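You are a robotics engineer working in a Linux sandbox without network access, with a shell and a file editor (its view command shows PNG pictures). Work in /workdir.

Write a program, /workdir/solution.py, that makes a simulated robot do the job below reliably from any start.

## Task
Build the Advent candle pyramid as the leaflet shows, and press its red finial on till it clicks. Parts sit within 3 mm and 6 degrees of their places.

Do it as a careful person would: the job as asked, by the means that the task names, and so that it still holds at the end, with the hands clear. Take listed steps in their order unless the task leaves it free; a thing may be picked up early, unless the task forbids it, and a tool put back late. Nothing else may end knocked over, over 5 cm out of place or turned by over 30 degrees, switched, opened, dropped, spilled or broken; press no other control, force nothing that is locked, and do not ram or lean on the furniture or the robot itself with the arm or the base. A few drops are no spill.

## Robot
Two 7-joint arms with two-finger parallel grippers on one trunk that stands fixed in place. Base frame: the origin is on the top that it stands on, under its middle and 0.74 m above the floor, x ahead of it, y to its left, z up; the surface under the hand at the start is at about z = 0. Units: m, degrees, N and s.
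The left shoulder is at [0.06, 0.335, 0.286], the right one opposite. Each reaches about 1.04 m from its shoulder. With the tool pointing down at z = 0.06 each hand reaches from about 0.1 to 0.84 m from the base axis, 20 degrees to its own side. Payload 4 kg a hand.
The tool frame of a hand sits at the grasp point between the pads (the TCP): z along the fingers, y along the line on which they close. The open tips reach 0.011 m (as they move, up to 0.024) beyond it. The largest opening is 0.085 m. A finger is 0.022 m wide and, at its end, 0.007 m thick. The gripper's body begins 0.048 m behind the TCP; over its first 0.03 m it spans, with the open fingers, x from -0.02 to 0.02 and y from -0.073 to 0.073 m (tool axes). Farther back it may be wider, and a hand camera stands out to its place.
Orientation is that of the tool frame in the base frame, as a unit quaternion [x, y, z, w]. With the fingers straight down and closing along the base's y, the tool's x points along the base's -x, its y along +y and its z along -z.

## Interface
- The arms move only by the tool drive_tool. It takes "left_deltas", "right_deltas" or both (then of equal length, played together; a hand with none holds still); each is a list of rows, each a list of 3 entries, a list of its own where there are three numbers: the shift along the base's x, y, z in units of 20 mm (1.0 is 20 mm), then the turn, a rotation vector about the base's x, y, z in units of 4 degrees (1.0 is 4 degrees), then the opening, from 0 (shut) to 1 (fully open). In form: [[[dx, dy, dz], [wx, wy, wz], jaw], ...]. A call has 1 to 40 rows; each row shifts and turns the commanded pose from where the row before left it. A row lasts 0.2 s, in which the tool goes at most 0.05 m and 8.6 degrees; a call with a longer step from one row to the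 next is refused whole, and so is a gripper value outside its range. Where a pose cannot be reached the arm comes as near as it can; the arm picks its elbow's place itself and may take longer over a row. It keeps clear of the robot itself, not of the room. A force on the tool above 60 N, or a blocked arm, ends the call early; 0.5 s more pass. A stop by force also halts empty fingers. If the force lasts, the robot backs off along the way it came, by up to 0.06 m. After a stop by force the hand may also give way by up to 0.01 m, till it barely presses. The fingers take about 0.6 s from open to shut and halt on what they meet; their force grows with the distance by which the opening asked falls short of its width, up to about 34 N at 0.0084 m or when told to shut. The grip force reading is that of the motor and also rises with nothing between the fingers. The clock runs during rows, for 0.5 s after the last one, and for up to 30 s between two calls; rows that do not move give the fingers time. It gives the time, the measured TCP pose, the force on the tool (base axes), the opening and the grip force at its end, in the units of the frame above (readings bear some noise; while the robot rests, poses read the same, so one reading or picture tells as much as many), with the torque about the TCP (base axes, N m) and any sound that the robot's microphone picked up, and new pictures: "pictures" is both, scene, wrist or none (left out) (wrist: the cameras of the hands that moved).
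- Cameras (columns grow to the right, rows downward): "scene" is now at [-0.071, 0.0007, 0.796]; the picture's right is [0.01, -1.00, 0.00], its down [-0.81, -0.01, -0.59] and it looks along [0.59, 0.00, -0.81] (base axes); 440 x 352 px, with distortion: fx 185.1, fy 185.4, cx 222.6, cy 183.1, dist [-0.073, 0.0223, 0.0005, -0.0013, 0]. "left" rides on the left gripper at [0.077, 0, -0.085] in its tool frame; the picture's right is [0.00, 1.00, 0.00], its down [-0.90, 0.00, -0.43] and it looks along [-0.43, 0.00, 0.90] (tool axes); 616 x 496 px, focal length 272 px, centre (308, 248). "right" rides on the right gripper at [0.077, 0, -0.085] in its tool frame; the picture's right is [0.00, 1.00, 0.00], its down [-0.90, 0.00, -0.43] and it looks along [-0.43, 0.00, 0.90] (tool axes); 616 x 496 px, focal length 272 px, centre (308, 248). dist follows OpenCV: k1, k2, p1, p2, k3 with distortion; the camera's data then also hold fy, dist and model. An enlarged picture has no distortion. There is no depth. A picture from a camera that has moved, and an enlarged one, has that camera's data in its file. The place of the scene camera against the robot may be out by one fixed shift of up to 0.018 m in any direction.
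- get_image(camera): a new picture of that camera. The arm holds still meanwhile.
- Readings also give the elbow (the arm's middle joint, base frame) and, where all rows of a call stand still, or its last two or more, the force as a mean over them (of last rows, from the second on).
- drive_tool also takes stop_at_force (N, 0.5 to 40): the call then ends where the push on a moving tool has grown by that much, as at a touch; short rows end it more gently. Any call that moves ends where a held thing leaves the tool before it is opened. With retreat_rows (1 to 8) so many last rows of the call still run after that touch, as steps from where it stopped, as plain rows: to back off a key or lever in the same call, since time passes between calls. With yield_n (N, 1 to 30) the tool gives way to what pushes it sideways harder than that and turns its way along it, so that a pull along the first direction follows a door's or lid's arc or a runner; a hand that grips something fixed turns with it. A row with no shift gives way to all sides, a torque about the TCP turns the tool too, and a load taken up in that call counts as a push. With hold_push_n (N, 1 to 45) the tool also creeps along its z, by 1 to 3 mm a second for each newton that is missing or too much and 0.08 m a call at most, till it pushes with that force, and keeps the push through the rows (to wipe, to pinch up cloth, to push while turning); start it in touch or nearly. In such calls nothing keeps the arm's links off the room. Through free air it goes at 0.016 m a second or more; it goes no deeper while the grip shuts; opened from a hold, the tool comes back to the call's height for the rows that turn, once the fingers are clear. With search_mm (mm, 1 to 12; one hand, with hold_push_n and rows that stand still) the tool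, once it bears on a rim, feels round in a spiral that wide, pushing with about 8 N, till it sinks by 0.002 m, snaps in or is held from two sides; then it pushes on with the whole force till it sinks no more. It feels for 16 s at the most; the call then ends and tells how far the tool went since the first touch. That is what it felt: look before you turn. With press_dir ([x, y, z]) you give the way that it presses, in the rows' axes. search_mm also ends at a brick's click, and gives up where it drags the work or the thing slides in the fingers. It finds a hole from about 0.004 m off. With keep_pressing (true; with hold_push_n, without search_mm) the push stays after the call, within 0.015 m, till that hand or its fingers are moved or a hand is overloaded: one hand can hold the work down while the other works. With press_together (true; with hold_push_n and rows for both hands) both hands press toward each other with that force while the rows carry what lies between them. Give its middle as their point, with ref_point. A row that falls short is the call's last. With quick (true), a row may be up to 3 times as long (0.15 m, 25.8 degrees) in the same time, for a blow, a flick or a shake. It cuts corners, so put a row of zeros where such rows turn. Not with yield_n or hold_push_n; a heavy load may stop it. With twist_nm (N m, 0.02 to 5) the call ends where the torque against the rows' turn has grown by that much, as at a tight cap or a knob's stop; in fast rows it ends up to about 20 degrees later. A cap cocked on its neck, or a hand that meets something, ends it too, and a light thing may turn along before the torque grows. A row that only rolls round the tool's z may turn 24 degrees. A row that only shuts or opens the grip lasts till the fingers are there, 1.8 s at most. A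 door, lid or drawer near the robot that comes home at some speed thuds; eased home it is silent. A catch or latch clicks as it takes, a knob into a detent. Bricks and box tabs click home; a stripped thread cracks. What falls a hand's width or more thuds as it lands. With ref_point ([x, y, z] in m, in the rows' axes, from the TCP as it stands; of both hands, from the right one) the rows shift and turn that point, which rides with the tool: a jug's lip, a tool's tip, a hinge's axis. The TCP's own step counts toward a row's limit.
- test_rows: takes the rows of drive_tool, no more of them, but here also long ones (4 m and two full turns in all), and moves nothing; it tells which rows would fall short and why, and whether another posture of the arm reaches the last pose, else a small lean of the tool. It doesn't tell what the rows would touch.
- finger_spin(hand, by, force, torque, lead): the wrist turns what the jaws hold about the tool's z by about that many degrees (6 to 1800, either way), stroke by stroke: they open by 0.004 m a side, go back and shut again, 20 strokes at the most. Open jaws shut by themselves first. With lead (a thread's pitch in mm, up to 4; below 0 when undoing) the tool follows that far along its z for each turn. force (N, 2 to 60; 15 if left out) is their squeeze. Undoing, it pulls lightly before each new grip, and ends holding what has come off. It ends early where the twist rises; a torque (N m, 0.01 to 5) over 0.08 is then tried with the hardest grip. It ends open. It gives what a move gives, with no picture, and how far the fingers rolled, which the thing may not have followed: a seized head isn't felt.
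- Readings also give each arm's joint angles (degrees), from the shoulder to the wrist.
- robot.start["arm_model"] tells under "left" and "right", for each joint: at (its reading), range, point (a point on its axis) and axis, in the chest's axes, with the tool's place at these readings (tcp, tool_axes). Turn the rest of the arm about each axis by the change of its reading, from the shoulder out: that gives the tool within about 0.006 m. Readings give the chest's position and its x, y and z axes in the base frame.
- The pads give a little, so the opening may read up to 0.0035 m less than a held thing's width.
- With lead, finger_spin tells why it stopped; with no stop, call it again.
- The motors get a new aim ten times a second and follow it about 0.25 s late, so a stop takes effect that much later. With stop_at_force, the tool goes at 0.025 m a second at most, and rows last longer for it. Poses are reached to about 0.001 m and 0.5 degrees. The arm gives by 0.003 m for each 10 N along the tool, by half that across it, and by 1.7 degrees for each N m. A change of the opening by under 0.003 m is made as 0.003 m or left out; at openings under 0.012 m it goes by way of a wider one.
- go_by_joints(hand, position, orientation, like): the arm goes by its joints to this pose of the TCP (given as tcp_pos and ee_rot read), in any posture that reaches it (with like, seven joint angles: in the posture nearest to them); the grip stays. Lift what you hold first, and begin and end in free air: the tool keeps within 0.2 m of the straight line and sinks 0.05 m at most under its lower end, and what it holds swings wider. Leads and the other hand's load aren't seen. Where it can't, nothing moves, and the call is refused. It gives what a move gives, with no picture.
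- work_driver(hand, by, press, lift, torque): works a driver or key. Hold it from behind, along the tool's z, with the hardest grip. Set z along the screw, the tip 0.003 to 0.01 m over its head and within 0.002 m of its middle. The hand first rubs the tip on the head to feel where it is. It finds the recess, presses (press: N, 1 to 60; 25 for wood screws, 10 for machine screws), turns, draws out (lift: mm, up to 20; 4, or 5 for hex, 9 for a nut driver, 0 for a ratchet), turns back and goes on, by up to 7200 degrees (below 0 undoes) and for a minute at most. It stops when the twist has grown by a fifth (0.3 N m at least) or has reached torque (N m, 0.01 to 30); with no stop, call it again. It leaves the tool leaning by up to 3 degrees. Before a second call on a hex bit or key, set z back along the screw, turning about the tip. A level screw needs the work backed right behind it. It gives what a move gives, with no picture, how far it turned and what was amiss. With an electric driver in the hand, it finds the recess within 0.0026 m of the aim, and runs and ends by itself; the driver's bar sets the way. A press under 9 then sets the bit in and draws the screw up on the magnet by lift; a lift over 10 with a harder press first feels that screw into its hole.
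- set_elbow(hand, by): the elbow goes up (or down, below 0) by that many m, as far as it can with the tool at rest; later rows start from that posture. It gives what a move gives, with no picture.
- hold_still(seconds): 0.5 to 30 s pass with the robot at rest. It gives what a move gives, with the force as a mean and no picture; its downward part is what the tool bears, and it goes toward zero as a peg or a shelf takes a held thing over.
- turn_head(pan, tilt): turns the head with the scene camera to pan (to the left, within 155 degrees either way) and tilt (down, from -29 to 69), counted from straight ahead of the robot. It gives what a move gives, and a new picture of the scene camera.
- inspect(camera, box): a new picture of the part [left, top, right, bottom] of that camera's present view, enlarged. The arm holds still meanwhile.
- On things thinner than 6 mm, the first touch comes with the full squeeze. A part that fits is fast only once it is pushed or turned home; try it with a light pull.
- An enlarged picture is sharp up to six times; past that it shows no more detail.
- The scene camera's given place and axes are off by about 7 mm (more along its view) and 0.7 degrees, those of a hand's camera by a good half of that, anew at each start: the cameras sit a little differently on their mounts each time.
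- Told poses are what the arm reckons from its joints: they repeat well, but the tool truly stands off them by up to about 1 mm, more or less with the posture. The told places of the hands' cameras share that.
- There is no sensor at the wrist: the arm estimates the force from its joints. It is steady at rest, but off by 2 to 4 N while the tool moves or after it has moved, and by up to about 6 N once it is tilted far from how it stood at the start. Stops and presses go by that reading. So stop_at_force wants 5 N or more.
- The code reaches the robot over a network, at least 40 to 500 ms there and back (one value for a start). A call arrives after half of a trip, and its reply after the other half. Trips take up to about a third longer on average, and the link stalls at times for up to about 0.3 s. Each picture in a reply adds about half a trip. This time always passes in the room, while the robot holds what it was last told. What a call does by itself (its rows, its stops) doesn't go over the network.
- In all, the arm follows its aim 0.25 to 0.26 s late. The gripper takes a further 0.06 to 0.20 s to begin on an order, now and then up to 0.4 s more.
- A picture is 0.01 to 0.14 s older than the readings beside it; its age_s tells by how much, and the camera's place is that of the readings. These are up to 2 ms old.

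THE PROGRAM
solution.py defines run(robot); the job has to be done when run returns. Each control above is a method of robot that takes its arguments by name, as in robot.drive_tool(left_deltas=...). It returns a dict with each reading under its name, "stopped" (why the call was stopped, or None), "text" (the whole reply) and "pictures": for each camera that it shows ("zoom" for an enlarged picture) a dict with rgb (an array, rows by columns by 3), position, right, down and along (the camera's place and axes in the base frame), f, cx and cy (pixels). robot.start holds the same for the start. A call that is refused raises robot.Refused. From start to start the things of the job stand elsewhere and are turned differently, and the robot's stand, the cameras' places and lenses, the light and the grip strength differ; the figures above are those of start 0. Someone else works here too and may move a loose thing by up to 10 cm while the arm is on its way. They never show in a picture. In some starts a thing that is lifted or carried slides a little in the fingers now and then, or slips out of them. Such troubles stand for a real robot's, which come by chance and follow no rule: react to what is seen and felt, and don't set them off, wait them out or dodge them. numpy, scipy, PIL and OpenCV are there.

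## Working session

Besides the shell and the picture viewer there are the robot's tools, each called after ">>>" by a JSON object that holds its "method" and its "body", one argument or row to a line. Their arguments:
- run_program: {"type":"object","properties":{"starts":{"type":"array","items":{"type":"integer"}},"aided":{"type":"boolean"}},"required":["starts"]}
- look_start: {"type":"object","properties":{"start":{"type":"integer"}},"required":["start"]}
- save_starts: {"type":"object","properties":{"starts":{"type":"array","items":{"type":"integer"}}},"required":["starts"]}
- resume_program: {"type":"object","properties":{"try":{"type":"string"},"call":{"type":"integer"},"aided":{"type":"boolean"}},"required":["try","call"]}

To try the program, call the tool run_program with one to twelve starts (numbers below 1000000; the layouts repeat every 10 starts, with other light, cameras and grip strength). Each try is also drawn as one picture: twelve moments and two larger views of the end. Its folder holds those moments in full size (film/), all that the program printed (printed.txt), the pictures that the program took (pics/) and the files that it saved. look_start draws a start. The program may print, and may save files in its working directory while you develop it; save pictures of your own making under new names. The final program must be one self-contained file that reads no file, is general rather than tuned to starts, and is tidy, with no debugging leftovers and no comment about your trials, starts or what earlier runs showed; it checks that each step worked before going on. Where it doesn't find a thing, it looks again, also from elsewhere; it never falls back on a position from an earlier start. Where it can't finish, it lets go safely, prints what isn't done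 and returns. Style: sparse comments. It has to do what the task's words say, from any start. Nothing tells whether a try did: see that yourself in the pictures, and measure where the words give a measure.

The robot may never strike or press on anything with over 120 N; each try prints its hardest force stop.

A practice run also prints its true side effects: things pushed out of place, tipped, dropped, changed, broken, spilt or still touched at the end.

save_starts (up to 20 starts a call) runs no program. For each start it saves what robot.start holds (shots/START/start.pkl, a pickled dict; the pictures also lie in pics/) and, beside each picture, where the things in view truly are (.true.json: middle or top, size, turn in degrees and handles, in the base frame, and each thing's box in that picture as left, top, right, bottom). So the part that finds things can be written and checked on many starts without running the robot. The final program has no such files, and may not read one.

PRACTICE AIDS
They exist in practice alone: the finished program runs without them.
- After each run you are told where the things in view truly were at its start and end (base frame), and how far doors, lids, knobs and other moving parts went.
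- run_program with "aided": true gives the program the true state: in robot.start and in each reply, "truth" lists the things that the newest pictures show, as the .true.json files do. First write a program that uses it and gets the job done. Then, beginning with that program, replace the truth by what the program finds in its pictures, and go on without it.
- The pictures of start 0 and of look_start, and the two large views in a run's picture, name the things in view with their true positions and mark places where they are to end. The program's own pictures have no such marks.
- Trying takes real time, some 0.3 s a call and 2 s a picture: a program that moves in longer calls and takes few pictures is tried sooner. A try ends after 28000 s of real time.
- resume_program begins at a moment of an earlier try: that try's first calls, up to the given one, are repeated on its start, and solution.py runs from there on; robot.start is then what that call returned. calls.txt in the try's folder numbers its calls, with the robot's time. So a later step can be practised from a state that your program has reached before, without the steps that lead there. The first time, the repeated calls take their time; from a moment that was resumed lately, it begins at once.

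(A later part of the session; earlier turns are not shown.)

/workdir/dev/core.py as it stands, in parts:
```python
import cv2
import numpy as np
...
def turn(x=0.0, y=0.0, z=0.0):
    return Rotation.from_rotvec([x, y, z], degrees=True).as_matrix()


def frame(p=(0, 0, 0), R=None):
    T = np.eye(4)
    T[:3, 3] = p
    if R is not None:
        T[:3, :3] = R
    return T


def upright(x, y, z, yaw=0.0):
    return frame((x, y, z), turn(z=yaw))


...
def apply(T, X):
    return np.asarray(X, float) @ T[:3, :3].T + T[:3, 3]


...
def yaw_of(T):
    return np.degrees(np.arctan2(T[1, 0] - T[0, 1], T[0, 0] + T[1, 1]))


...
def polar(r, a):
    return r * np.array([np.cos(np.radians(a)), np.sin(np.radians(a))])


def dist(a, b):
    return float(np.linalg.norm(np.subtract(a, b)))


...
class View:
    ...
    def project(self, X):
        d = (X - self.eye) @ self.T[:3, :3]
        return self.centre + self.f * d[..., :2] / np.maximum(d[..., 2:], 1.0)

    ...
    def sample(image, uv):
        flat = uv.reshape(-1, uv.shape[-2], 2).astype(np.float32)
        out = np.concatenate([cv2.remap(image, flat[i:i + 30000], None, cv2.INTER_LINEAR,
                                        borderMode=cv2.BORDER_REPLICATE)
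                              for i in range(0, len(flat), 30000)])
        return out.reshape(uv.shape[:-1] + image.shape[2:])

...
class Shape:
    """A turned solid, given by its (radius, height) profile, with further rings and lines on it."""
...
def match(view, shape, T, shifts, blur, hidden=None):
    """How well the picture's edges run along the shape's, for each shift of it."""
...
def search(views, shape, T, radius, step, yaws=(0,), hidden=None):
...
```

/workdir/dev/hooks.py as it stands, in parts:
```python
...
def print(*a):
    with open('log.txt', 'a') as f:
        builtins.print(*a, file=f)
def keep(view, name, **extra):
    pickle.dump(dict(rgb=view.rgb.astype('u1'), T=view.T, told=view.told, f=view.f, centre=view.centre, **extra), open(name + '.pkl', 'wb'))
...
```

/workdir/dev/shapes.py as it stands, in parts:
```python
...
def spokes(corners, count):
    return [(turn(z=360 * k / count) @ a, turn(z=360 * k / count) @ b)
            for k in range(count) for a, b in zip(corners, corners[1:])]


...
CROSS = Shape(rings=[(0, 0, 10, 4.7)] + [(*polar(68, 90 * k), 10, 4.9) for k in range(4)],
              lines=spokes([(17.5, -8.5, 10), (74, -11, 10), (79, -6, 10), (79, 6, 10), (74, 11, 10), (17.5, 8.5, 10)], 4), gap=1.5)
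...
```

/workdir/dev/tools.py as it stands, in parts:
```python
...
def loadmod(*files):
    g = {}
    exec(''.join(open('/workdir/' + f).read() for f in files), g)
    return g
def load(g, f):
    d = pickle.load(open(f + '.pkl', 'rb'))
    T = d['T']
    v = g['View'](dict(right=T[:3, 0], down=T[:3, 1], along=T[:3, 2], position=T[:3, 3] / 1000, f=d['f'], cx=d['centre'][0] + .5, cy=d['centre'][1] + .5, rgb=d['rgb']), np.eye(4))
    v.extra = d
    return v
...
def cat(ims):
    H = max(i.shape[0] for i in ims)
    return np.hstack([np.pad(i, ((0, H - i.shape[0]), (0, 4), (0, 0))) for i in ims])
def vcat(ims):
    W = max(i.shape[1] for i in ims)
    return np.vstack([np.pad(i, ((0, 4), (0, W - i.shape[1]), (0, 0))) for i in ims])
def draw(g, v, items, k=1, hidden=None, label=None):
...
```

View /workdir/start0/pics/000_scene.png

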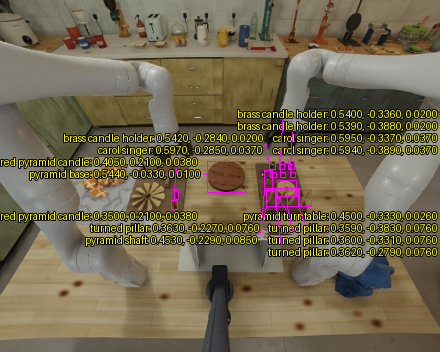

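```bash
cd /workdir && cat solution.py | sed -n '/^def truth/,$p' && cat > /tmp/a.py <<'E'
import sys; sys.path.insert(0,'dev')
from tools import *
g=loadmod('dev/core.py','dev/hand.py','dev/shapes.py')
ims=[]
for s in ('right','left'):
    row=[]
    for k in (0,2):
        v=load(g,f'runs/013_start2/sv_{s}{k}')
        row.append(v.rgb.astype('u1')[...,::-1])
    ims.append(cat(row))
cv2.imwrite('v/sv.png',vcat(ims))
E
python3 /tmp/a.py; python3 -c "
import json;d=json.load(open('shots/0/pics/000_right.true.json')) if 0 else 0
"; ls shots/0 shots/0/pics
```

```text
def truth(robot, name):
    return sorted([upright(*(1000 * np.array(t['centre'])), t['yaw']) for t in robot.start['truth'] if t['name'] == name], key=lambda T: -T[1, 3])

def cam_pose(c, R):
    return frame(np.array(c) - R @ [77, 0, -85], R)

def run(robot):
    L, R = Hand(robot, 'left'), Hand(robot, 'right')
    base = truth(robot, 'pyramid base')[0]; base[2, 3] = 20
    for H, O in ((L, R), (R, L)):
        s = H.side
        O.travel([440, -s * 400, 300], -s * 90, 0)
        H.travel([500, s * 170, 300], s * 20, 300)
        views = [H.look(), H.look([490, s * 300, 0], 480)]
        calibrate(H, base)
        H.travel([490, s * 400, 300], s * 180, 300)
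        views += [H.look(), H.look([490, s * 300, 0], 480)]
        for i, v in enumerate(views):
            v.T = v.told @ H.mount
            keep(v, f'sv_{H.name}{i}')
    R.travel([420, -20, 280], -180, 0)
    Q = turn(y=45) @ turn(z=180) @ DOWN
    R.go(cam_pose([400, 0, 250], Q))
    keep(R.look(), 'leaf')
    keep(R.look([178, 115, 150], 75), 'leaf4'); keep(R.look([243, 40, 40], 70), 'leaf11'); keep(R.look([243, 120, 40], 85), 'leaf12')
shots/0:
pics
start.pkl

shots/0/pics:
000_left.json
000_left.png
000_left.true.json
000_right.json
000_right.png
000_right.true.json
000_scene.json
000_scene.png
000_scene.true.json
```

View /workdir/v/sv.png

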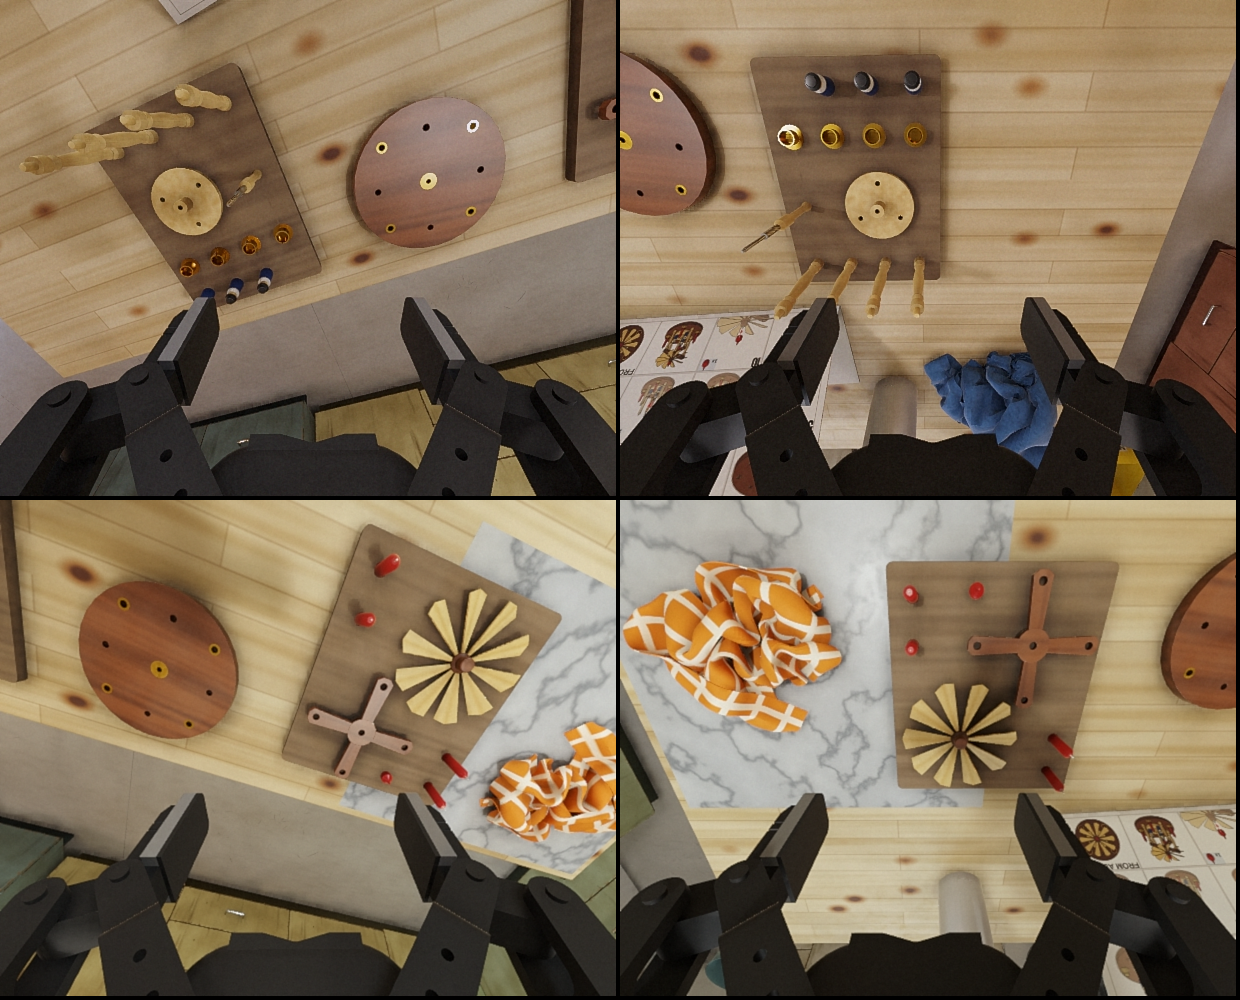

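```bash
cd /workdir && ls runs/012_start0/*.pkl runs/011_start0/*.pkl | xargs -n1 basename | tr '\n' ' ' && cat > /tmp/a.py <<'E'
import sys; sys.path.insert(0,'dev')
from tools import *
g=loadmod('dev/core.py','dev/hand.py','dev/shapes.py')
ims=[]
for n in ('fan_pre','fan_side','cross_pre','turntable_pre'):
    try:
        v=load(g,f'runs/012_start0/{n}')
    except Exception as e: print(e); continue
    print(n, v.f, v.eye, {k:(x[:3,3],g['yaw_of'](x)) for k,x in v.extra.items() if k in('pose','tool')})
    ims.append(v.rgb.astype('u1')[...,::-1])
cv2.imwrite('v/sv.png',vcat([cat(ims[:2]),cat(ims[2:])]))
E
python3 /tmp/a.py
```

```text
candle.pkl candle_top.pkl cross.pkl cross_top.pkl fan.pkl fan_top.pkl finial.pkl finial_top.pkl grip_x16.pkl grip_x35.pkl grip_x85.pkl grip_y.pkl holder.pkl own16.pkl pillar.pkl shaft.pkl singer.pkl turn.pkl candle_grip.pkl candle_held.pkl candle_pre.pkl candle_side.pkl cross_grip.pkl cross_held.pkl cross_pre.pkl cross_side.pkl fan_grip.pkl fan_held.pkl fan_pre.pkl fan_side.pkl finial_grip.pkl finial_held.pkl finial_pre.pkl finial_side.pkl holder_grip.pkl holder_held.pkl holder_pre.pkl holder_side.pkl pillar_grip.pkl pillar_held.pkl pillar_pre.pkl pillar_side.pkl shaft_grip.pkl shaft_held.pkl shaft_pre.pkl shaft_side.pkl singer_grip.pkl singer_held.pkl singer_pre.pkl singer_side.pkl turn_grip.pkl turn_held.pkl turn_pre.pkl turn_side.pkl fan_pre 1422.7 [482.79 346.17 184.65] {'pose': (array([407.98, 353.84,  15.  ]), np.float64(2.7804933688815786e-18))}
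fan_side 1629.8 [ 499.67 -117.51  125.02] {'pose': (array([500.78, 109.16, 149.8 ]), np.float64(-0.11459014574815321)), 'tool': (array([499.9, 110. , 190.9]), np.float64(0.0))}
cross_pre 446.5 [590.43 319.56 164.54] {'pose': (array([539.8, 271.1,  25.3]), np.float64(0.9250856280912401))}
[Errno 2] No such file or directory: 'runs/012_start0/turntable_pre.pkl'
```

View /workdir/v/sv.png

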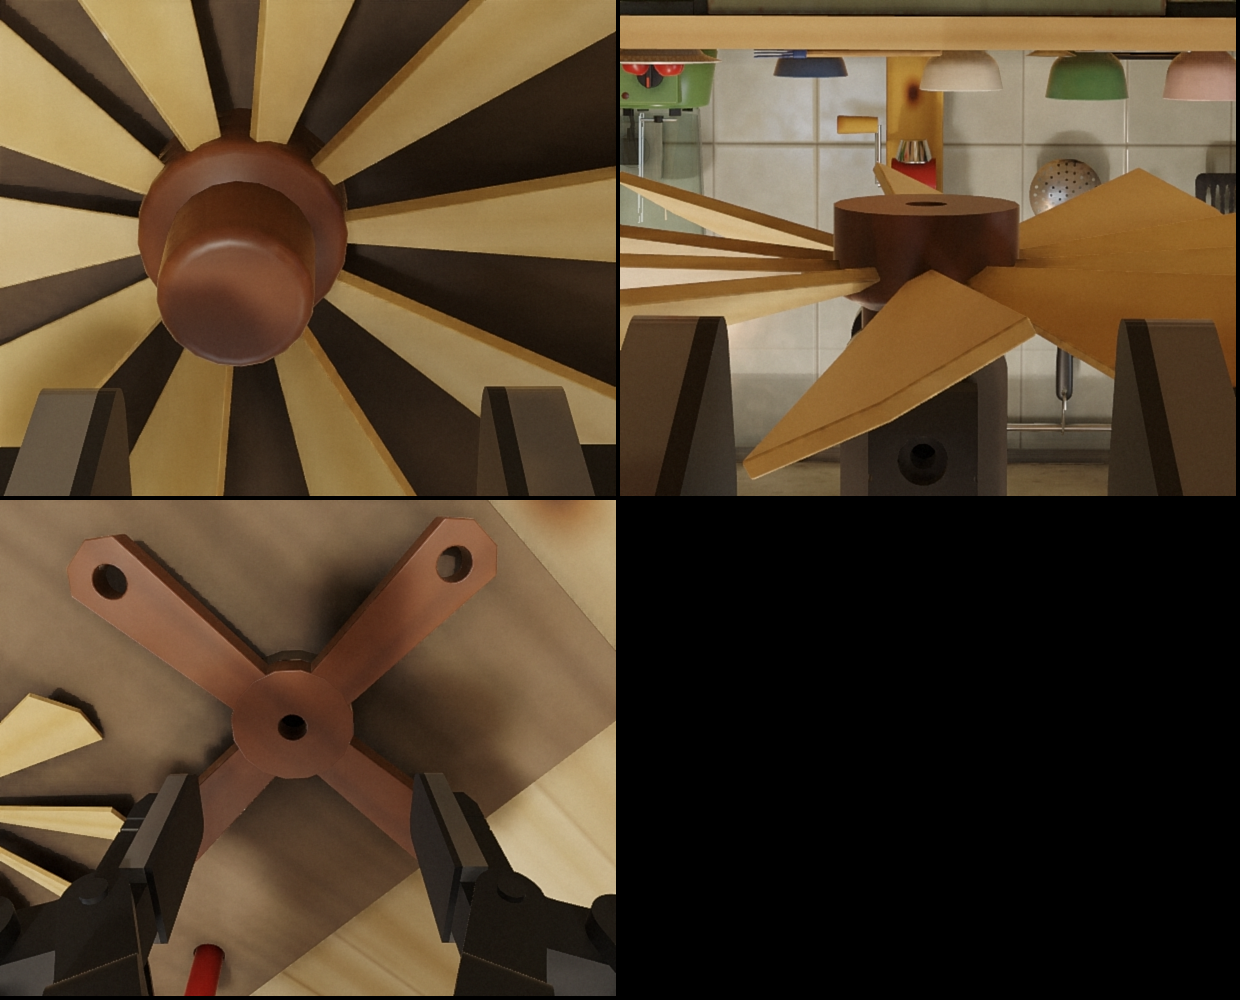

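```bash
cd /workdir && cat > /tmp/a.py <<'E'
import sys; sys.path.insert(0,'dev')
from tools import *
from scipy.optimize import minimize
g=loadmod('dev/core.py','dev/hand.py','dev/shapes.py')
globals().update(g)
def fan(p):
    w0,r1,w1,r2,h,pitch=p
    t=np.tan(np.radians(pitch))
    c=[(14,-w0),(r1,-w1),(r2,0),(r1,w1),(14,w0)]
    return Shape(rings=[(0,0,30,8)],lines=spokes([(r,w,h+t*w) for r,w in c],10),gap=2)
vs=[load(g,f'runs/013_start0/sv_left{k}') for k in (1,3)]+[load(g,'runs/011_start0/fan_top')]
best=None
for pitch in (-25,25):
    p=[3,70,11,78,11,pitch]
    T,s=search(vs[:2],fan(p),upright(408,353.8,15),6,1.5,range(0,36,2))
    def cost(x):
        return -np.mean([match(v,fan(x[:6]),upright(x[6],x[7],15,x[8]),np.zeros((1,3)),b)[0] for v in vs[:2]])
    x=np.array(p+[T[0,3],T[1,3],yaw_of(T)],float)
    for b in (2.5,1.5,.8):
        r=minimize(cost,x,method='Powell',options=dict(xtol=.05,ftol=1e-3,maxfev=500),bounds=[(a-d,a+d) for a,d in zip(x,[2,4,3,4,4,10,2,2,3])]); x=r.x
    print(pitch,s,x,r.fun)
    if best is None or r.fun<best[0]: best=r.fun,x
x=best[1]
ims=[]
for v in vs[:2]:
    im=draw(g,v,[(fan(x[:6]),upright(x[6],x[7],15,x[8]))],k=3)
    c=(v.project(np.array([x[6],x[7],25]))*3).astype(int)
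    ims.append(im[max(0,c[1]-330):c[1]+330,max(0,c[0]-330):c[0]+330])
cv2.imwrite('v/sv.png',cat(ims))
E
python3 /tmp/a.py
```

```text
-25 0.7054755970387286 [  1.84  69.85   9.14  82.29  11.87 -24.64 407.83 350.04  -0.17] -0.7526312763336663
25 0.7395864403690722 [  2.94  77.53  13.2   83.07  12.14  25.59 407.87 350.1   17.64] -0.9254150543111452
```

View /workdir/v/sv.png

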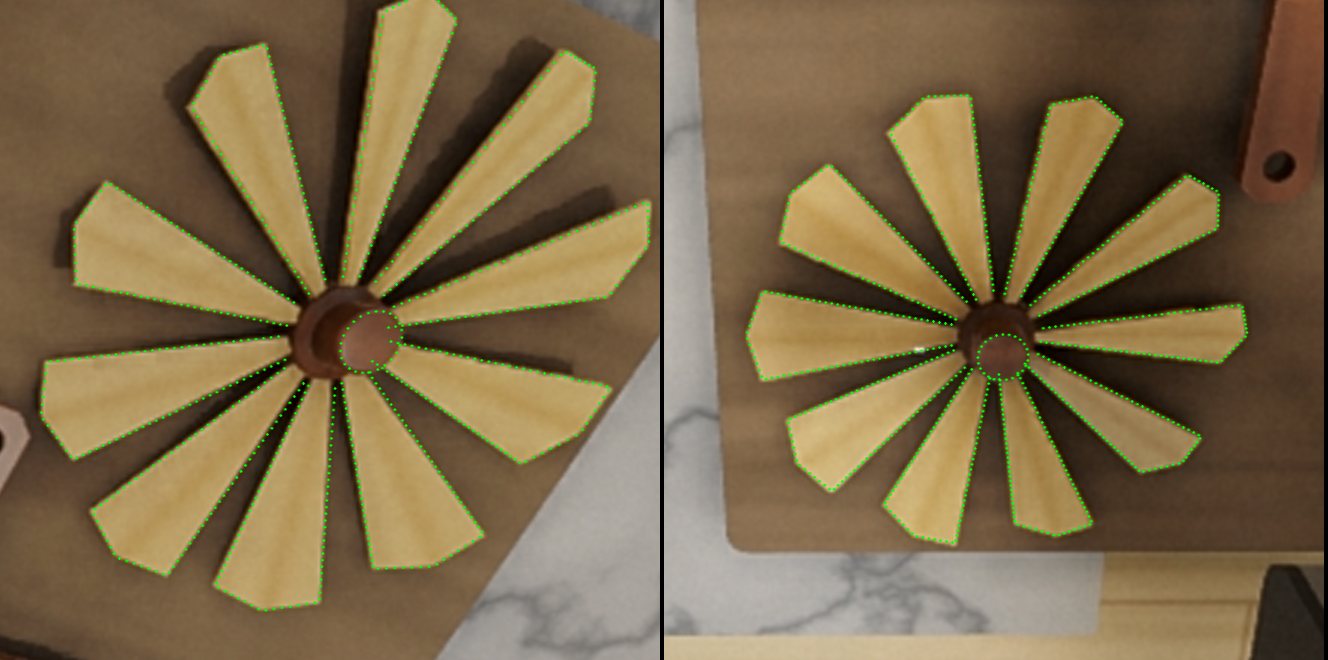

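```bash
cd /workdir && cat > /tmp/a.py <<'E'
import sys; sys.path.insert(0,'dev')
from tools import *
from scipy.optimize import minimize
g=loadmod('dev/core.py','dev/hand.py','dev/shapes.py')
globals().update(g)
def opt(make,x,d,vs,blurs=(1.5,.7,.35)):
    def cost(x):
        s,T=make(x)
        return -np.mean([match(v,s,T,np.zeros((1,3)),b)[0] for v in vs])
    x=np.array(x,float)
    for b in blurs:
        r=minimize(cost,x,method='Powell',options=dict(xtol=.02,ftol=1e-4,maxfev=700),bounds=[(a-e,a+e) for a,e in zip(x,d)]); x=r.x
    print(x,r.fun); return make(x)
def cross(x):
    w0,r1,w1,r2,w2,rh,rc,R=x[:8]
    return Shape(rings=[(0,0,10,rc)]+[(*polar(R,90*k),10,rh) for k in range(4)],lines=spokes([(19,-w0,10),(r1,-w1,10),(r2,-w2,10),(r2,w2,10),(r1,w1,10),(19,w0,10)],4),gap=1.5),upright(*x[8:12])
vs=[load(g,f'runs/013_start0/sv_left{k}') for k in (1,3)]
T,s=search(vs,CROSS,upright(538,270,25.3),8,1,range(-6,7)); print(T[:3,3],yaw_of(T),s)
a=opt(cross,[8.5,74,11,79,6,4.9,4.7,68,*T[:3,3],yaw_of(T)],[1.5]*12,vs)
ims=[]
def crop(v,a,k=3,w=330):
    im=draw(g,v,[a],k=k)
    c=(v.project(a[1][:3,3]+[0,0,10])*k).astype(int)
    return im[max(0,c[1]-w):c[1]+w,max(0,c[0]-w):c[0]+w]
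ims.append(crop(vs[1],a))
v=load(g,'runs/012_start0/cross_pre'); P=v.extra['pose']
a=opt(cross,[8.5,74,11,79,6,4.9,4.7,68,*P[:3,3],yaw_of(P)],[1.5]*7+[.01,1.5,1.5,1.5,1.5],[v])
vs=[load(g,f'runs/013_start0/sv_right{k}') for k in (1,3)]
def tt(x):
    R,h,rh,Rh=x[:4]
    return Shape([(0,2),(R,2),(R,h),(9,h),(9,31.6),(3.5,31.6),(3.5,20),(0,20)],rings=[(*polar(Rh,120*k),h,rh) for k in range(3)]),upright(x[4],x[5],15,x[6])
a=opt(tt,[46,11,3.5,32,450,-333,0],[3,2,1,1.5,3,3,4],vs,(2.5,1.5,.7,.5))
ims.append(crop(vs[0],a,5))
cv2.imwrite('v/sv.png',cat(ims))
E
python3 /tmp/a.py
```

```text
[535.  268.   25.3] 0.0 0.8308227210132431
[  8.13  73.42  10.74  78.63   4.75   4.78   4.57  67.86 534.9  267.91  26.5   -0.25] -0.8688312000944188
[ 10.14  71.44  12.8   80.     6.58   2.86   1.5   67.99 540.26 271.82  23.75   1.97] -0.22386427294930092
[  47.04    9.63    3.51   32.17  450.38 -332.94   -1.61] -0.8008010605950237
```

View /workdir/v/sv.png

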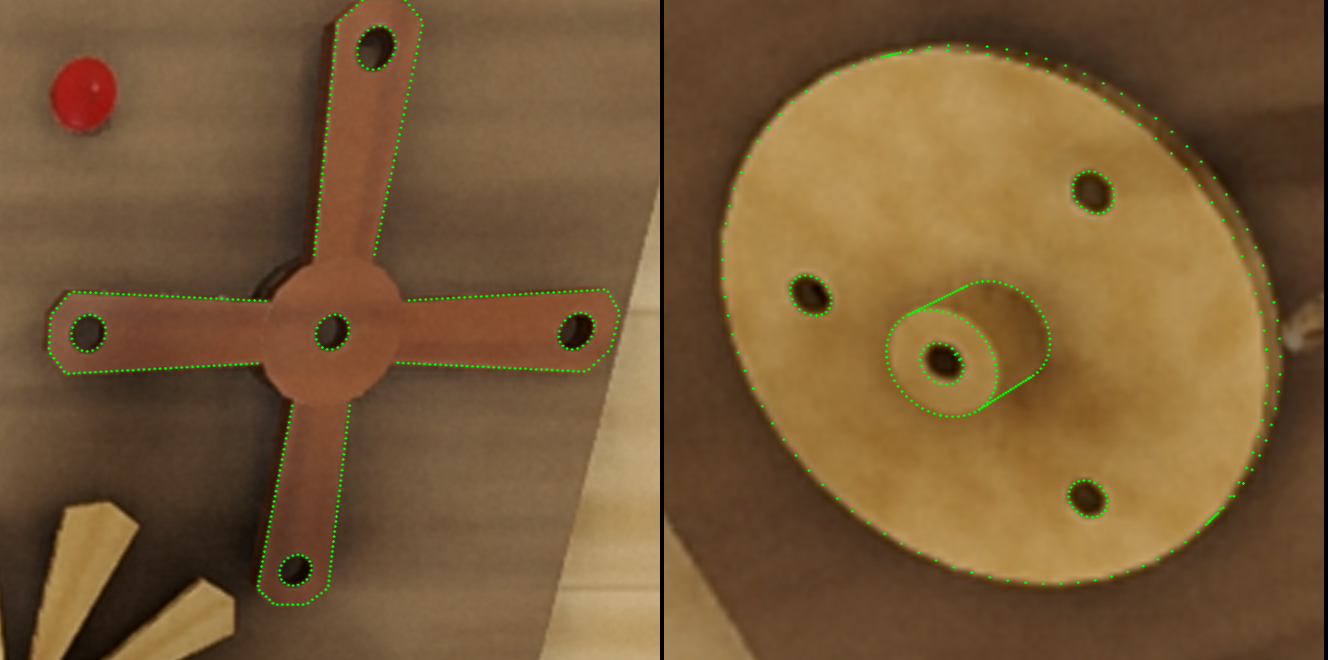

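```bash
cd /workdir && cat > dev/shapes.py <<'E'


# ---------------------------------------------------------------- the kit

def spokes(corners, count):
    return [(turn(z=360 * k / count) @ a, turn(z=360 * k / count) @ b)
            for k in range(count) for a, b in zip(corners, corners[1:])]


def circle(r, count, z, start=0.0):
    return [(*polar(r, start + 360 * k / count), z) for k in range(count)]


def axis(*heights):
    return [(0, 0, z) for z in heights]


@dataclass(eq=False)
class Kind:
    """A kind of part. Its origin is where it bears on its seat."""
    name: str
    count: int
    shape: Shape
    paint: str
    spots: list          # points at which it shows that paint
    radius: float
    height: float
    stock: float = 15.0  # height of the origin while it waits on its tray
    period: float = 0.0  # its symmetry, where its turn can be seen
    step: float = 2.0


HOLDER = Kind("holder", 4, Shape(
    [(0, -11), (2.9, -11), (3.9, -9), (3.9, 0), (6, 0), (14.5, 2), (14.5, 3.3), (9, 2.5), (9, 17), (9.9, 18.6),
     (8.3, 18.6), (7.6, 17), (7.6, 3), (0, 3)], gap=0.7),
    "brass", circle(12, 6, 3) + circle(9, 4, 18), 14.5, 18.6)
TURNTABLE = Kind("turntable", 1, Shape(
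    [(0, -11), (3.1, -11), (3.1, 0), (12, 0), (12, 2), (47, 2), (47, 9.6), (9, 9.6), (9, 31.6), (3.4, 31.6), (3.4, 20), (0, 20)],
    rings=[(*p, 3.5) for p in circle(32, 3, 9.6)]),
    "pale", circle(41, 8, 9.6), 47, 31.6, period=120, step=3.0)
SINGER = Kind("singer", 3, Shape(
    [(0, -6.5), (2, -6.5), (3, -4.5), (3, 0), (10.4, 0), (10.4, 2), (9.4, 23.5), (7.5, 26.7), (9, 26.7), (9, 28.5), (4, 30.5),
     (6.8, 33), (6.8, 41), (8.5, 41), (8.5, 42.3), (5.4, 42.3), (5.8, 48), (5, 49), (0, 49)], gap=0.7),
    "dark", axis(2, 6, 10, 46), 10.4, 49)
CANDLE = Kind("candle", 4, Shape(
    [(0, 0), (5.8, 0), (7, 3), (7, 62), (3, 68), (0.5, 68), (0.5, 75), (0, 75)], gap=0.8),
    "red", axis(16, 26, 36, 46, 56), 7, 75, stock=4.0)
PILLAR = Kind("pillar", 4, Shape(
    [(0, -11), (3, -11), (4, -9), (4, 0), (8, 0), (8, 12), (5.2, 16), (7, 21), (5.7, 26), (7.4, 62), (5.6, 95), (7.1, 99),
     (5.2, 104.5), (7.6, 109), (7.6, 121), (3.9, 121), (3.9, 129.5), (2.8, 131.6), (0, 131.6)]),
    "pale", axis(6, 30, 55, 80, 100, 115), 8, 131.6)
SHAFT = Kind("shaft", 1, Shape(
    [(0, -12), (2, -12), (3, -10), (3, 0), (6.4, 0), (6.4, 5), (4.5, 11), (4.5, 51), (6.8, 56), (6.8, 78.5), (4, 85), (3.5, 85),
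     (3.5, 113), (2, 113), (2, 147), (0.8, 150), (0, 150)]),
    "pale", axis(3, 20, 40, 60, 72), 6.8, 150)
CROSS = Kind("cross", 1, Shape(
    rings=[(0, 0, 10, 4.6)] + [(*p, 4.8) for p in circle(68, 4, 10)],
    lines=spokes([(19, -8.1, 10), (73.4, -10.7, 10), (78.6, -4.8, 10), (78.6, 4.8, 10), (73.4, 10.7, 10), (19, 8.1, 10)], 4), gap=1.5),
    "brown", circle(30, 4, 10) + circle(52, 4, 10), 79, 10, stock=26.3, period=90, step=3.0)
FAN = Kind("fan", 1, Shape(
    [(0, 0), (12.7, 0), (12.7, 12), (8.8, 15), (8.8, 28.5), (7.3, 30), (0, 30)],
    lines=spokes([(14, -2.9, 10.7), (77.5, -13.2, 5.8), (83, 0, 12.1), (77.5, 13.2, 18.4), (14, 2.9, 13.5)], 10), gap=1.5),
    "pale", circle(60, 10, 12), 83, 30, period=36, step=3.0)
FINIAL = Kind("finial", 1, Shape(
    [(0, 0), (6, 0), (8.3, 4.5), (8.3, 14), (2.9, 20), (0.8, 30), (0, 30)], gap=0.6),
    "red", axis(4, 8, 12, 16), 8.3, 30)
KINDS = [FAN, CROSS, TURNTABLE, PILLAR, SHAFT, CANDLE, HOLDER, SINGER, FINIAL]
E
sed -i 's/^import cv2$/from dataclasses import dataclass\n\nimport cv2/' dev/core.py
cat > /tmp/b.py <<'E'
import sys,json,time; sys.path.insert(0,'dev')
from tools import *
g=loadmod('dev/core.py','dev/hand.py','dev/shapes.py')
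globals().update(g)
def sweep(views,kind,side):
    out=[]
    step=kind.step
    s=np.arange(-24,24,step); shifts=np.stack(np.meshgrid(s,s,[0.]),-1).reshape(-1,3)
    yaws=[0] if kind.period in (0,120) else np.arange(0,kind.period,4)
    for x in range(320,680,48):
        for y in range(150,540,48):
            for yaw in yaws:
                T=upright(x,side*y,kind.stock,yaw)
                sc=np.mean([match(v,kind.shape,T,shifts,step) for v in views],0)
                out.append((sc.max(),frame(shifts[sc.argmax()])@T))
    out.sort(key=lambda o:-o[0]); keep=[]
    for s,T in out:
        if all(dist(T[:2,3],K[:2,3])>15 for _,K in keep): keep.append((s,T))
        if len(keep)>kind.count+1: break
    return keep
for st in (0,8):
  for idx in ((0,2),(1,3)):
    print('start',st,idx)
    for kind in KINDS:
        side='left' if kind in (FAN,CROSS,CANDLE,FINIAL) else 'right'
        vs=[load(g,f'runs/013_start{st}/sv_{side}{k}') for k in idx]
        t=time.time()
        r=sweep(vs,kind,1 if side=='left' else -1)
        txt=''
        for s,T in r:
            lab=np.median(np.concatenate([v.sample(v.lab,v.project(apply(T,kind.spots))) for v in vs]),0)
            txt+=' | %.2f (%d,%d) L%d C%d h%d'%(s,T[0,3],T[1,3],lab[0],np.hypot(*lab[1:]),np.degrees(np.arctan2(lab[2],lab[1])))
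        print(kind.name,'%.1fs'%(time.time()-t),txt)
E
python3 /tmp/b.py
```

```text
start 0 (0, 2)
fan 11.2s  | 0.78 (407,351) L68 C32 h86 | 0.35 (410,366) L56 C29 h83 | 0.34 (389,345) L56 C30 h84
cross 10.1s  | 0.72 (536,267) L46 C23 h56 | 0.52 (410,348) L42 C23 h80 | 0.35 (410,366) L59 C32 h83
turntable 0.9s  | 0.72 (449,-333) L69 C38 h82 | 0.20 (371,-384) L41 C26 h70 | 0.17 (536,-366) L35 C23 h66
pillar 1.5s  | 0.60 (364,-226) L57 C39 h79 | 0.59 (360,-330) L55 C40 h77 | 0.57 (362,-278) L54 C39 h80 | 0.51 (358,-382) L56 C41 h75 | 0.40 (594,-390) L29 C8 h74 | 0.38 (452,-226) L43 C36 h75
shaft 1.5s  | 0.52 (454,-230) L48 C41 h73 | 0.37 (362,-226) L55 C39 h76 | 0.36 (362,-280) L53 C39 h75
candle 0.9s  | 0.76 (590,414) L33 C40 h35 | 0.72 (534,414) L30 C49 h36 | 0.69 (404,210) L26 C51 h37 | 0.63 (348,212) L23 C46 h36 | 0.50 (514,516) L56 C57 h69 | 0.40 (604,556) L54 C38 h67
holder 1.3s  | 0.67 (540,-336) L37 C43 h70 | 0.63 (540,-388) L36 C41 h68 | 0.61 (542,-282) L41 C43 h68 | 0.56 (544,-230) L41 C38 h69 | 0.54 (596,-390) L29 C13 h65 | 0.47 (596,-336) L30 C10 h55
singer 1.6s  | 0.61 (594,-390) L21 C6 h69 | 0.59 (596,-284) L34 C8 h59 | 0.56 (596,-336) L13 C5 h55 | 0.41 (542,-338) L28 C36 h66 | 0.35 (358,-330) L54 C39 h77
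finial 0.8s  | 0.67 (594,340) L31 C54 h34 | 0.55 (532,416) L35 C40 h35 | 0.54 (590,416) L35 C35 h33
start 0 (1, 3)
fan 11.3s  | 0.78 (407,351) L64 C34 h84 | 0.35 (410,366) L63 C32 h83 | 0.34 (389,345) L59 C33 h82
cross 10.1s  | 0.73 (536,267) L43 C24 h53 | 0.51 (410,351) L56 C33 h83 | 0.33 (419,366) L64 C32 h84
turntable 0.9s  | 0.72 (449,-333) L64 C38 h80 | 0.19 (371,-384) L36 C23 h67 | 0.17 (536,-366) L30 C21 h63
pillar 1.5s  | 0.61 (364,-226) L52 C38 h77 | 0.61 (360,-330) L49 C39 h75 | 0.57 (362,-278) L49 C38 h77 | 0.48 (358,-382) L49 C39 h73 | 0.39 (594,-390) L17 C6 h71 | 0.36 (452,-226) L39 C33 h73
shaft 1.6s  | 0.53 (454,-230) L42 C38 h71 | 0.37 (362,-278) L50 C38 h75 | 0.36 (362,-226) L50 C38 h74
candle 0.8s  | 0.76 (590,414) L31 C41 h35 | 0.72 (534,416) L30 C46 h36 | 0.67 (404,210) L26 C50 h36 | 0.66 (348,210) L21 C45 h37 | 0.49 (516,518) L60 C60 h66 | 0.36 (594,342) L34 C55 h35
holder 1.2s  | 0.67 (540,-334) L31 C41 h66 | 0.62 (538,-386) L32 C40 h66 | 0.59 (542,-282) L34 C42 h69 | 0.57 (544,-232) L31 C37 h67 | 0.54 (596,-390) L24 C11 h62 | 0.48 (598,-336) L24 C10 h65
singer 1.5s  | 0.61 (596,-284) L28 C7 h53 | 0.60 (594,-390) L16 C5 h65 | 0.58 (596,-336) L9 C3 h58 | 0.36 (542,-338) L29 C39 h68 | 0.35 (358,-330) L48 C38 h75
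finial 0.7s  | 0.68 (594,340) L31 C56 h35 | 0.52 (532,416) L34 C40 h33 | 0.51 (592,416) L43 C28 h33
start 8 (0, 2)
fan 11.1s  | 0.76 (407,351) L71 C34 h88 | 0.36 (404,366) L62 C30 h82 | 0.34 (389,345) L63 C30 h85
cross 10.4s  | 0.71 (536,267) L49 C24 h55 | 0.51 (410,348) L55 C26 h81 | 0.32 (410,366) L66 C31 h84
turntable 0.9s  | 0.68 (452,-342) L73 C38 h84 | 0.18 (437,-339) L66 C35 h79 | 0.17 (467,-249) L44 C24 h70
pillar 1.5s  | 0.63 (374,-228) L63 C40 h80 | 0.61 (368,-280) L58 C41 h80 | 0.54 (362,-332) L60 C40 h79 | 0.48 (356,-384) L53 C40 h76 | 0.38 (462,-236) L46 C36 h76 | 0.35 (582,-406) L48 C7 h62
shaft 1.5s  | 0.57 (464,-238) L56 C41 h77 | 0.34 (368,-280) L58 C41 h78 | 0.33 (374,-228) L59 C41 h78
candle 0.9s  | 0.77 (590,416) L39 C44 h34 | 0.72 (534,416) L37 C48 h34 | 0.70 (404,210) L29 C54 h38 | 0.65 (348,210) L26 C50 h37 | 0.47 (514,520) L66 C60 h72 | 0.39 (604,556) L59 C32 h68
holder 1.4s  | 0.68 (546,-300) L47 C47 h70 | 0.63 (540,-352) L37 C42 h70 | 0.62 (534,-404) L33 C39 h68 | 0.57 (552,-248) L50 C43 h70 | 0.54 (590,-412) L27 C11 h59 | 0.54 (596,-358) L30 C9 h52
singer 1.5s  | 0.57 (588,-410) L25 C5 h47 | 0.56 (596,-358) L21 C6 h64 | 0.55 (600,-306) L31 C6 h66 | 0.38 (540,-354) L32 C40 h69 | 0.34 (548,-304) L43 C46 h73
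finial 0.7s  | 0.67 (594,340) L36 C61 h35 | 0.59 (532,416) L40 C42 h33 | 0.51 (590,416) L32 C44 h34
start 8 (1, 3)
fan 10.8s  | 0.76 (407,351) L63 C34 h84 | 0.36 (404,366) L57 C32 h82 | 0.33 (389,345) L58 C32 h85
cross 10.6s  | 0.70 (536,267) L42 C23 h51 | 0.49 (410,348) L34 C18 h79 | 0.31 (410,366) L60 C32 h83
turntable 1.1s  | 0.68 (452,-342) L66 C36 h82 | 0.17 (533,-384) L31 C20 h65 | 0.15 (467,-249) L38 C22 h68
pillar 1.7s  | 0.65 (374,-228) L57 C38 h80 | 0.60 (368,-280) L50 C38 h79 | 0.54 (362,-332) L51 C37 h76 | 0.44 (356,-384) L47 C37 h74 | 0.35 (462,-236) L39 C33 h74 | 0.32 (582,-406) L38 C6 h60
shaft 1.6s  | 0.56 (464,-238) L49 C38 h74 | 0.34 (368,-280) L51 C38 h77 | 0.32 (374,-228) L53 C39 h77
candle 0.9s  | 0.75 (590,416) L32 C43 h34 | 0.72 (534,416) L31 C46 h36 | 0.69 (404,210) L25 C49 h37 | 0.63 (350,210) L21 C43 h37 | 0.47 (514,518) L59 C58 h69 | 0.39 (594,342) L33 C54 h35
holder 1.5s  | 0.66 (546,-300) L38 C43 h67 | 0.65 (540,-352) L36 C43 h70 | 0.63 (534,-404) L35 C39 h66 | 0.60 (552,-248) L41 C43 h68 | 0.56 (590,-412) L23 C9 h55 | 0.52 (596,-358) L25 C7 h46
singer 1.6s  | 0.62 (590,-410) L15 C5 h46 | 0.59 (602,-306) L21 C6 h52 | 0.58 (594,-358) L13 C4 h51 | 0.34 (374,-228) L53 C38 h78 | 0.34 (368,-280) L52 C38 h77
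finial 0.7s  | 0.65 (594,340) L32 C58 h35 | 0.57 (532,416) L34 C42 h32 | 0.48 (592,418) L42 C30 h33
```

```bash
cd /workdir && cat > /tmp/a.py <<'E'
import sys; sys.path.insert(0,'dev')
from tools import *
g=loadmod('dev/core.py','dev/hand.py','dev/shapes.py')
ims=[]
for n in ('grip_x35','grip_y'):
    v=load(g,f'runs/011_start0/{n}')
    print(n,v.eye,v.f,{k:x for k,x in v.extra.items() if k not in('rgb','T','told','f','centre')})
    ims.append(v.rgb.astype('u1')[::-1,::-1,::-1])
cv2.imwrite('v/sv.png',cat(ims))
E
python3 /tmp/a.py; grep -n "grip_x" runs/011_start0/solution.py 2>/dev/null | head; ls runs/011_start0 | head -30
```

```text
grip_x35 [491.02  29.74 201.3 ] 475.6 {'tool': array([[   0. ,    1. ,    0. ,  488.9],
       [   1. ,   -0. ,    0. , -219. ],
       [   0. ,    0. ,   -1. ,  210.2],
       [   0. ,    0. ,    0. ,    1. ]]), 'gap': 35.2}
grip_y [491.02  29.84 201.3 ] 475.6 {'tool': array([[   1. ,    0. ,   -0. ,  490.6],
       [   0. ,   -1. ,   -0. , -220.6],
       [  -0. ,   -0. ,   -1. ,  209.8],
       [   0. ,    0. ,    0. ,    1. ]]), 'gap': 16.299999999999997}
439:        keep(L.look([490, -220, 270], 260), f'grip_x{gap}', tool=R.T, gap=R.gap)
calls.txt
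candle.pkl
candle_top.pkl
cross.pkl
cross_top.pkl
fan.pkl
fan_top.pkl
film
film.png
finial.pkl
finial_top.pkl
grip_x16.pkl
grip_x35.pkl
grip_x85.pkl
grip_y.pkl
holder.pkl
log.txt
own16.pkl
pics
pillar.pkl
printed.txt
shaft.pkl
singer.pkl
solution.py
turn.pkl
```

View /workdir/v/sv.png

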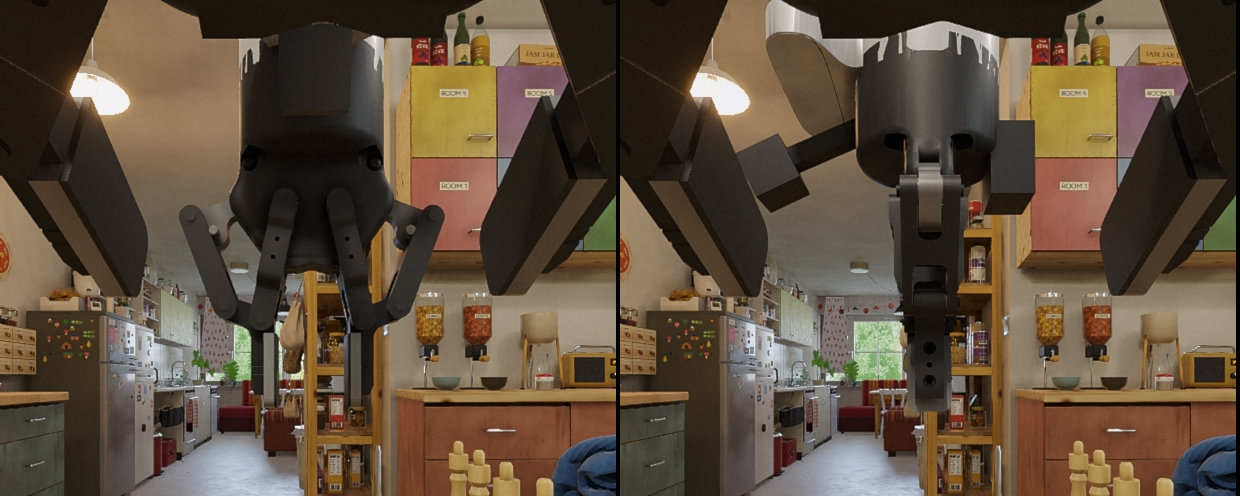

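```bash
cd /workdir && grep -n -i -E "stop|left the|sound|heard" runs/012_start0/log.txt | cut -c1-260 | head -12; head -c 1500 runs/012_start0/calls.txt; python3 - <<'E'
import pickle
d=pickle.load(open('shots/0/start.pkl','rb'))
print(d.keys()); print(d['text'][:1500] if 'text' in d else '')
E
```

```text
6:  back stopped in row 9 (right hand): the force on the tool changed by as much as was asked; the commanded pose now lies on the row's line, as far along as the tool got [ 0.4 -0.2 -0.1] [ 0.1 -0.7  2.4] 17.9
9:  back stopped in row 9 (right hand): the force on the tool changed by as much as was asked; the commanded pose now lies on the row's line, as far along as the tool got [ 0.4 -0.6  0.9] [1.2 0.1 2.4] 17.9
15:  back stopped in row 9 (right hand): the force on the tool changed by as much as was asked; the commanded pose now lies on the row's line, as far along as the tool got [ 0.  -0.3  0. ] [ 0.2 -0.4  2.2] 7.1000000000000005
18:  back stopped in row 9 (left hand): the force on the tool changed by as much as was asked; the commanded pose now lies on the row's line, as far along as the tool got [ 0.  -0.5  0. ] [-0.9 -0.9  1.2] 14.0
21:  back stopped in row 23 (left hand): the force on the tool changed by as much as was asked; the commanded pose now lies on the row's line, as far along as the tool got [ 0.6 -9.4 -1.7] [-0.6  0.2  1.1] 0.0
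24:  back stopped in row 9 (left hand): the force on the tool changed by as much as was asked; the commanded pose now lies on the row's line, as far along as the tool got [ 0.2 -0.2  0.1] [ 1.6 -0.9  1.6] 17.9
1 6.6 s drive_tool
2 15.6 s drive_tool
3 18.9 s drive_tool
4 23.0 s drive_tool
5 23.5 s inspect
6 25.1 s drive_tool
7 27.0 s drive_tool
8 28.8 s drive_tool
9 29.4 s inspect
10 31.5 s drive_tool
11 33.4 s drive_tool
12 37.0 s drive_tool
13 37.4 s inspect
14 38.0 s inspect
15 41.8 s drive_tool
16 44.5 s drive_tool
17 46.7 s drive_tool
18 49.0 s drive_tool
19 52.3 s drive_tool
20 52.7 s inspect
21 54.3 s drive_tool
22 56.3 s drive_tool
23 58.2 s drive_tool
24 58.6 s inspect
25 60.8 s drive_tool
26 62.6 s drive_tool
27 66.3 s drive_tool
28 66.8 s inspect
29 67.4 s inspect
30 71.4 s drive_tool
31 74.5 s drive_tool
32 76.3 s drive_tool
33 78.7 s drive_tool
34 81.6 s drive_tool
35 82.1 s inspect
36 83.9 s drive_tool
37 85.8 s drive_tool
38 87.8 s drive_tool
39 88.3 s inspect
40 90.4 s drive_tool
41 92.2 s drive_tool
42 95.6 s drive_tool
43 96.0 s inspect
44 96.7 s inspect
45 100.5 s drive_tool
46 103.7 s drive_tool
47 105.2 s drive_tool
48 107.4 s drive_tool
49 110.5 s drive_tool
50 111.0 s inspect
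51 112.9 s drive_tool
52 114.8 s drive_tool
53 116.8 s drive_tool
54 117.2 s inspect
55 119.3 s drive_tool
56 121.1 s drive_tool
57 124.7 s drive_tool
58 125.1 s inspect
59 125.8 s inspect
60 129.7 s drive_tool
61 132.6 s drive_tool
62 134.8 s drive_tool
63 137.2 s drive_tool
64 139.3 s drive_tool
65 139.8 s inspect
66 141.6 s drive_tool
67 143.5 s drive_tool
68 145.3 s drive_tool
69 145.8 s inspect
70 147.9 s drive_tool
71 149.6 s drive_tool
72 152.9 s drive_tool
73 153.4 s inspect
74 15dict_keys(['stopped', 'text', 'time', 'left_tcp_pos', 'left_ee_rot', 'left_contact_force', 'left_torque', 'left_finger_gap', 'left_grip_force', 'left_joint angles', 'left_elbow', 'right_tcp_pos', 'right_ee_rot', 'right_contact_force', 'right_torque', 'right_finger_gap', 'right_grip_force', 'right_joint angles', 'right_elbow', 'chest position', 'chest axes', 'head pan, tilt', 'pictures', 'arm_model'])
time: 0.0
left_tcp_pos: [0.4268, 0.1703, 0.2553]
left_ee_rot: [0.0, 1.0, 0.0, 0.0]
left_contact_force: [0.0, 0.0, 0.0]
left_torque: [0.0, 0.0, 0.0]
left_finger_gap: 0.0851
left_grip_force: 0.0
left_joint angles: [-4.4, 19.5, -37.2, 97.3, 12.6, 67.5, 143.9]
left_elbow: [0.1961, 0.347, 0.684]
right_tcp_pos: [0.4846, -0.2466, 0.2694]
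right_ee_rot: [0.001, 1.0, 0.001, 0.001]
right_contact_force: [0.0, 0.0, 0.0]
right_torque: [0.0, 0.0, 0.0]
right_finger_gap: 0.0851
right_grip_force: 0.0
right_joint angles: [-30.1, 34.1, -68.1, 89.2, 32.0, 78.5, 138.9]
right_elbow: [0.255, -0.4541, 0.6379]
chest position: [-0.0001, 0.0001, 0.2858]
chest axes: [[1.0, -0.0004, 0.0], [0.0004, 1.0, 0.0], [0.0, 0.0, 1.0]]
head pan, tilt: [0.4, 53.7]
```

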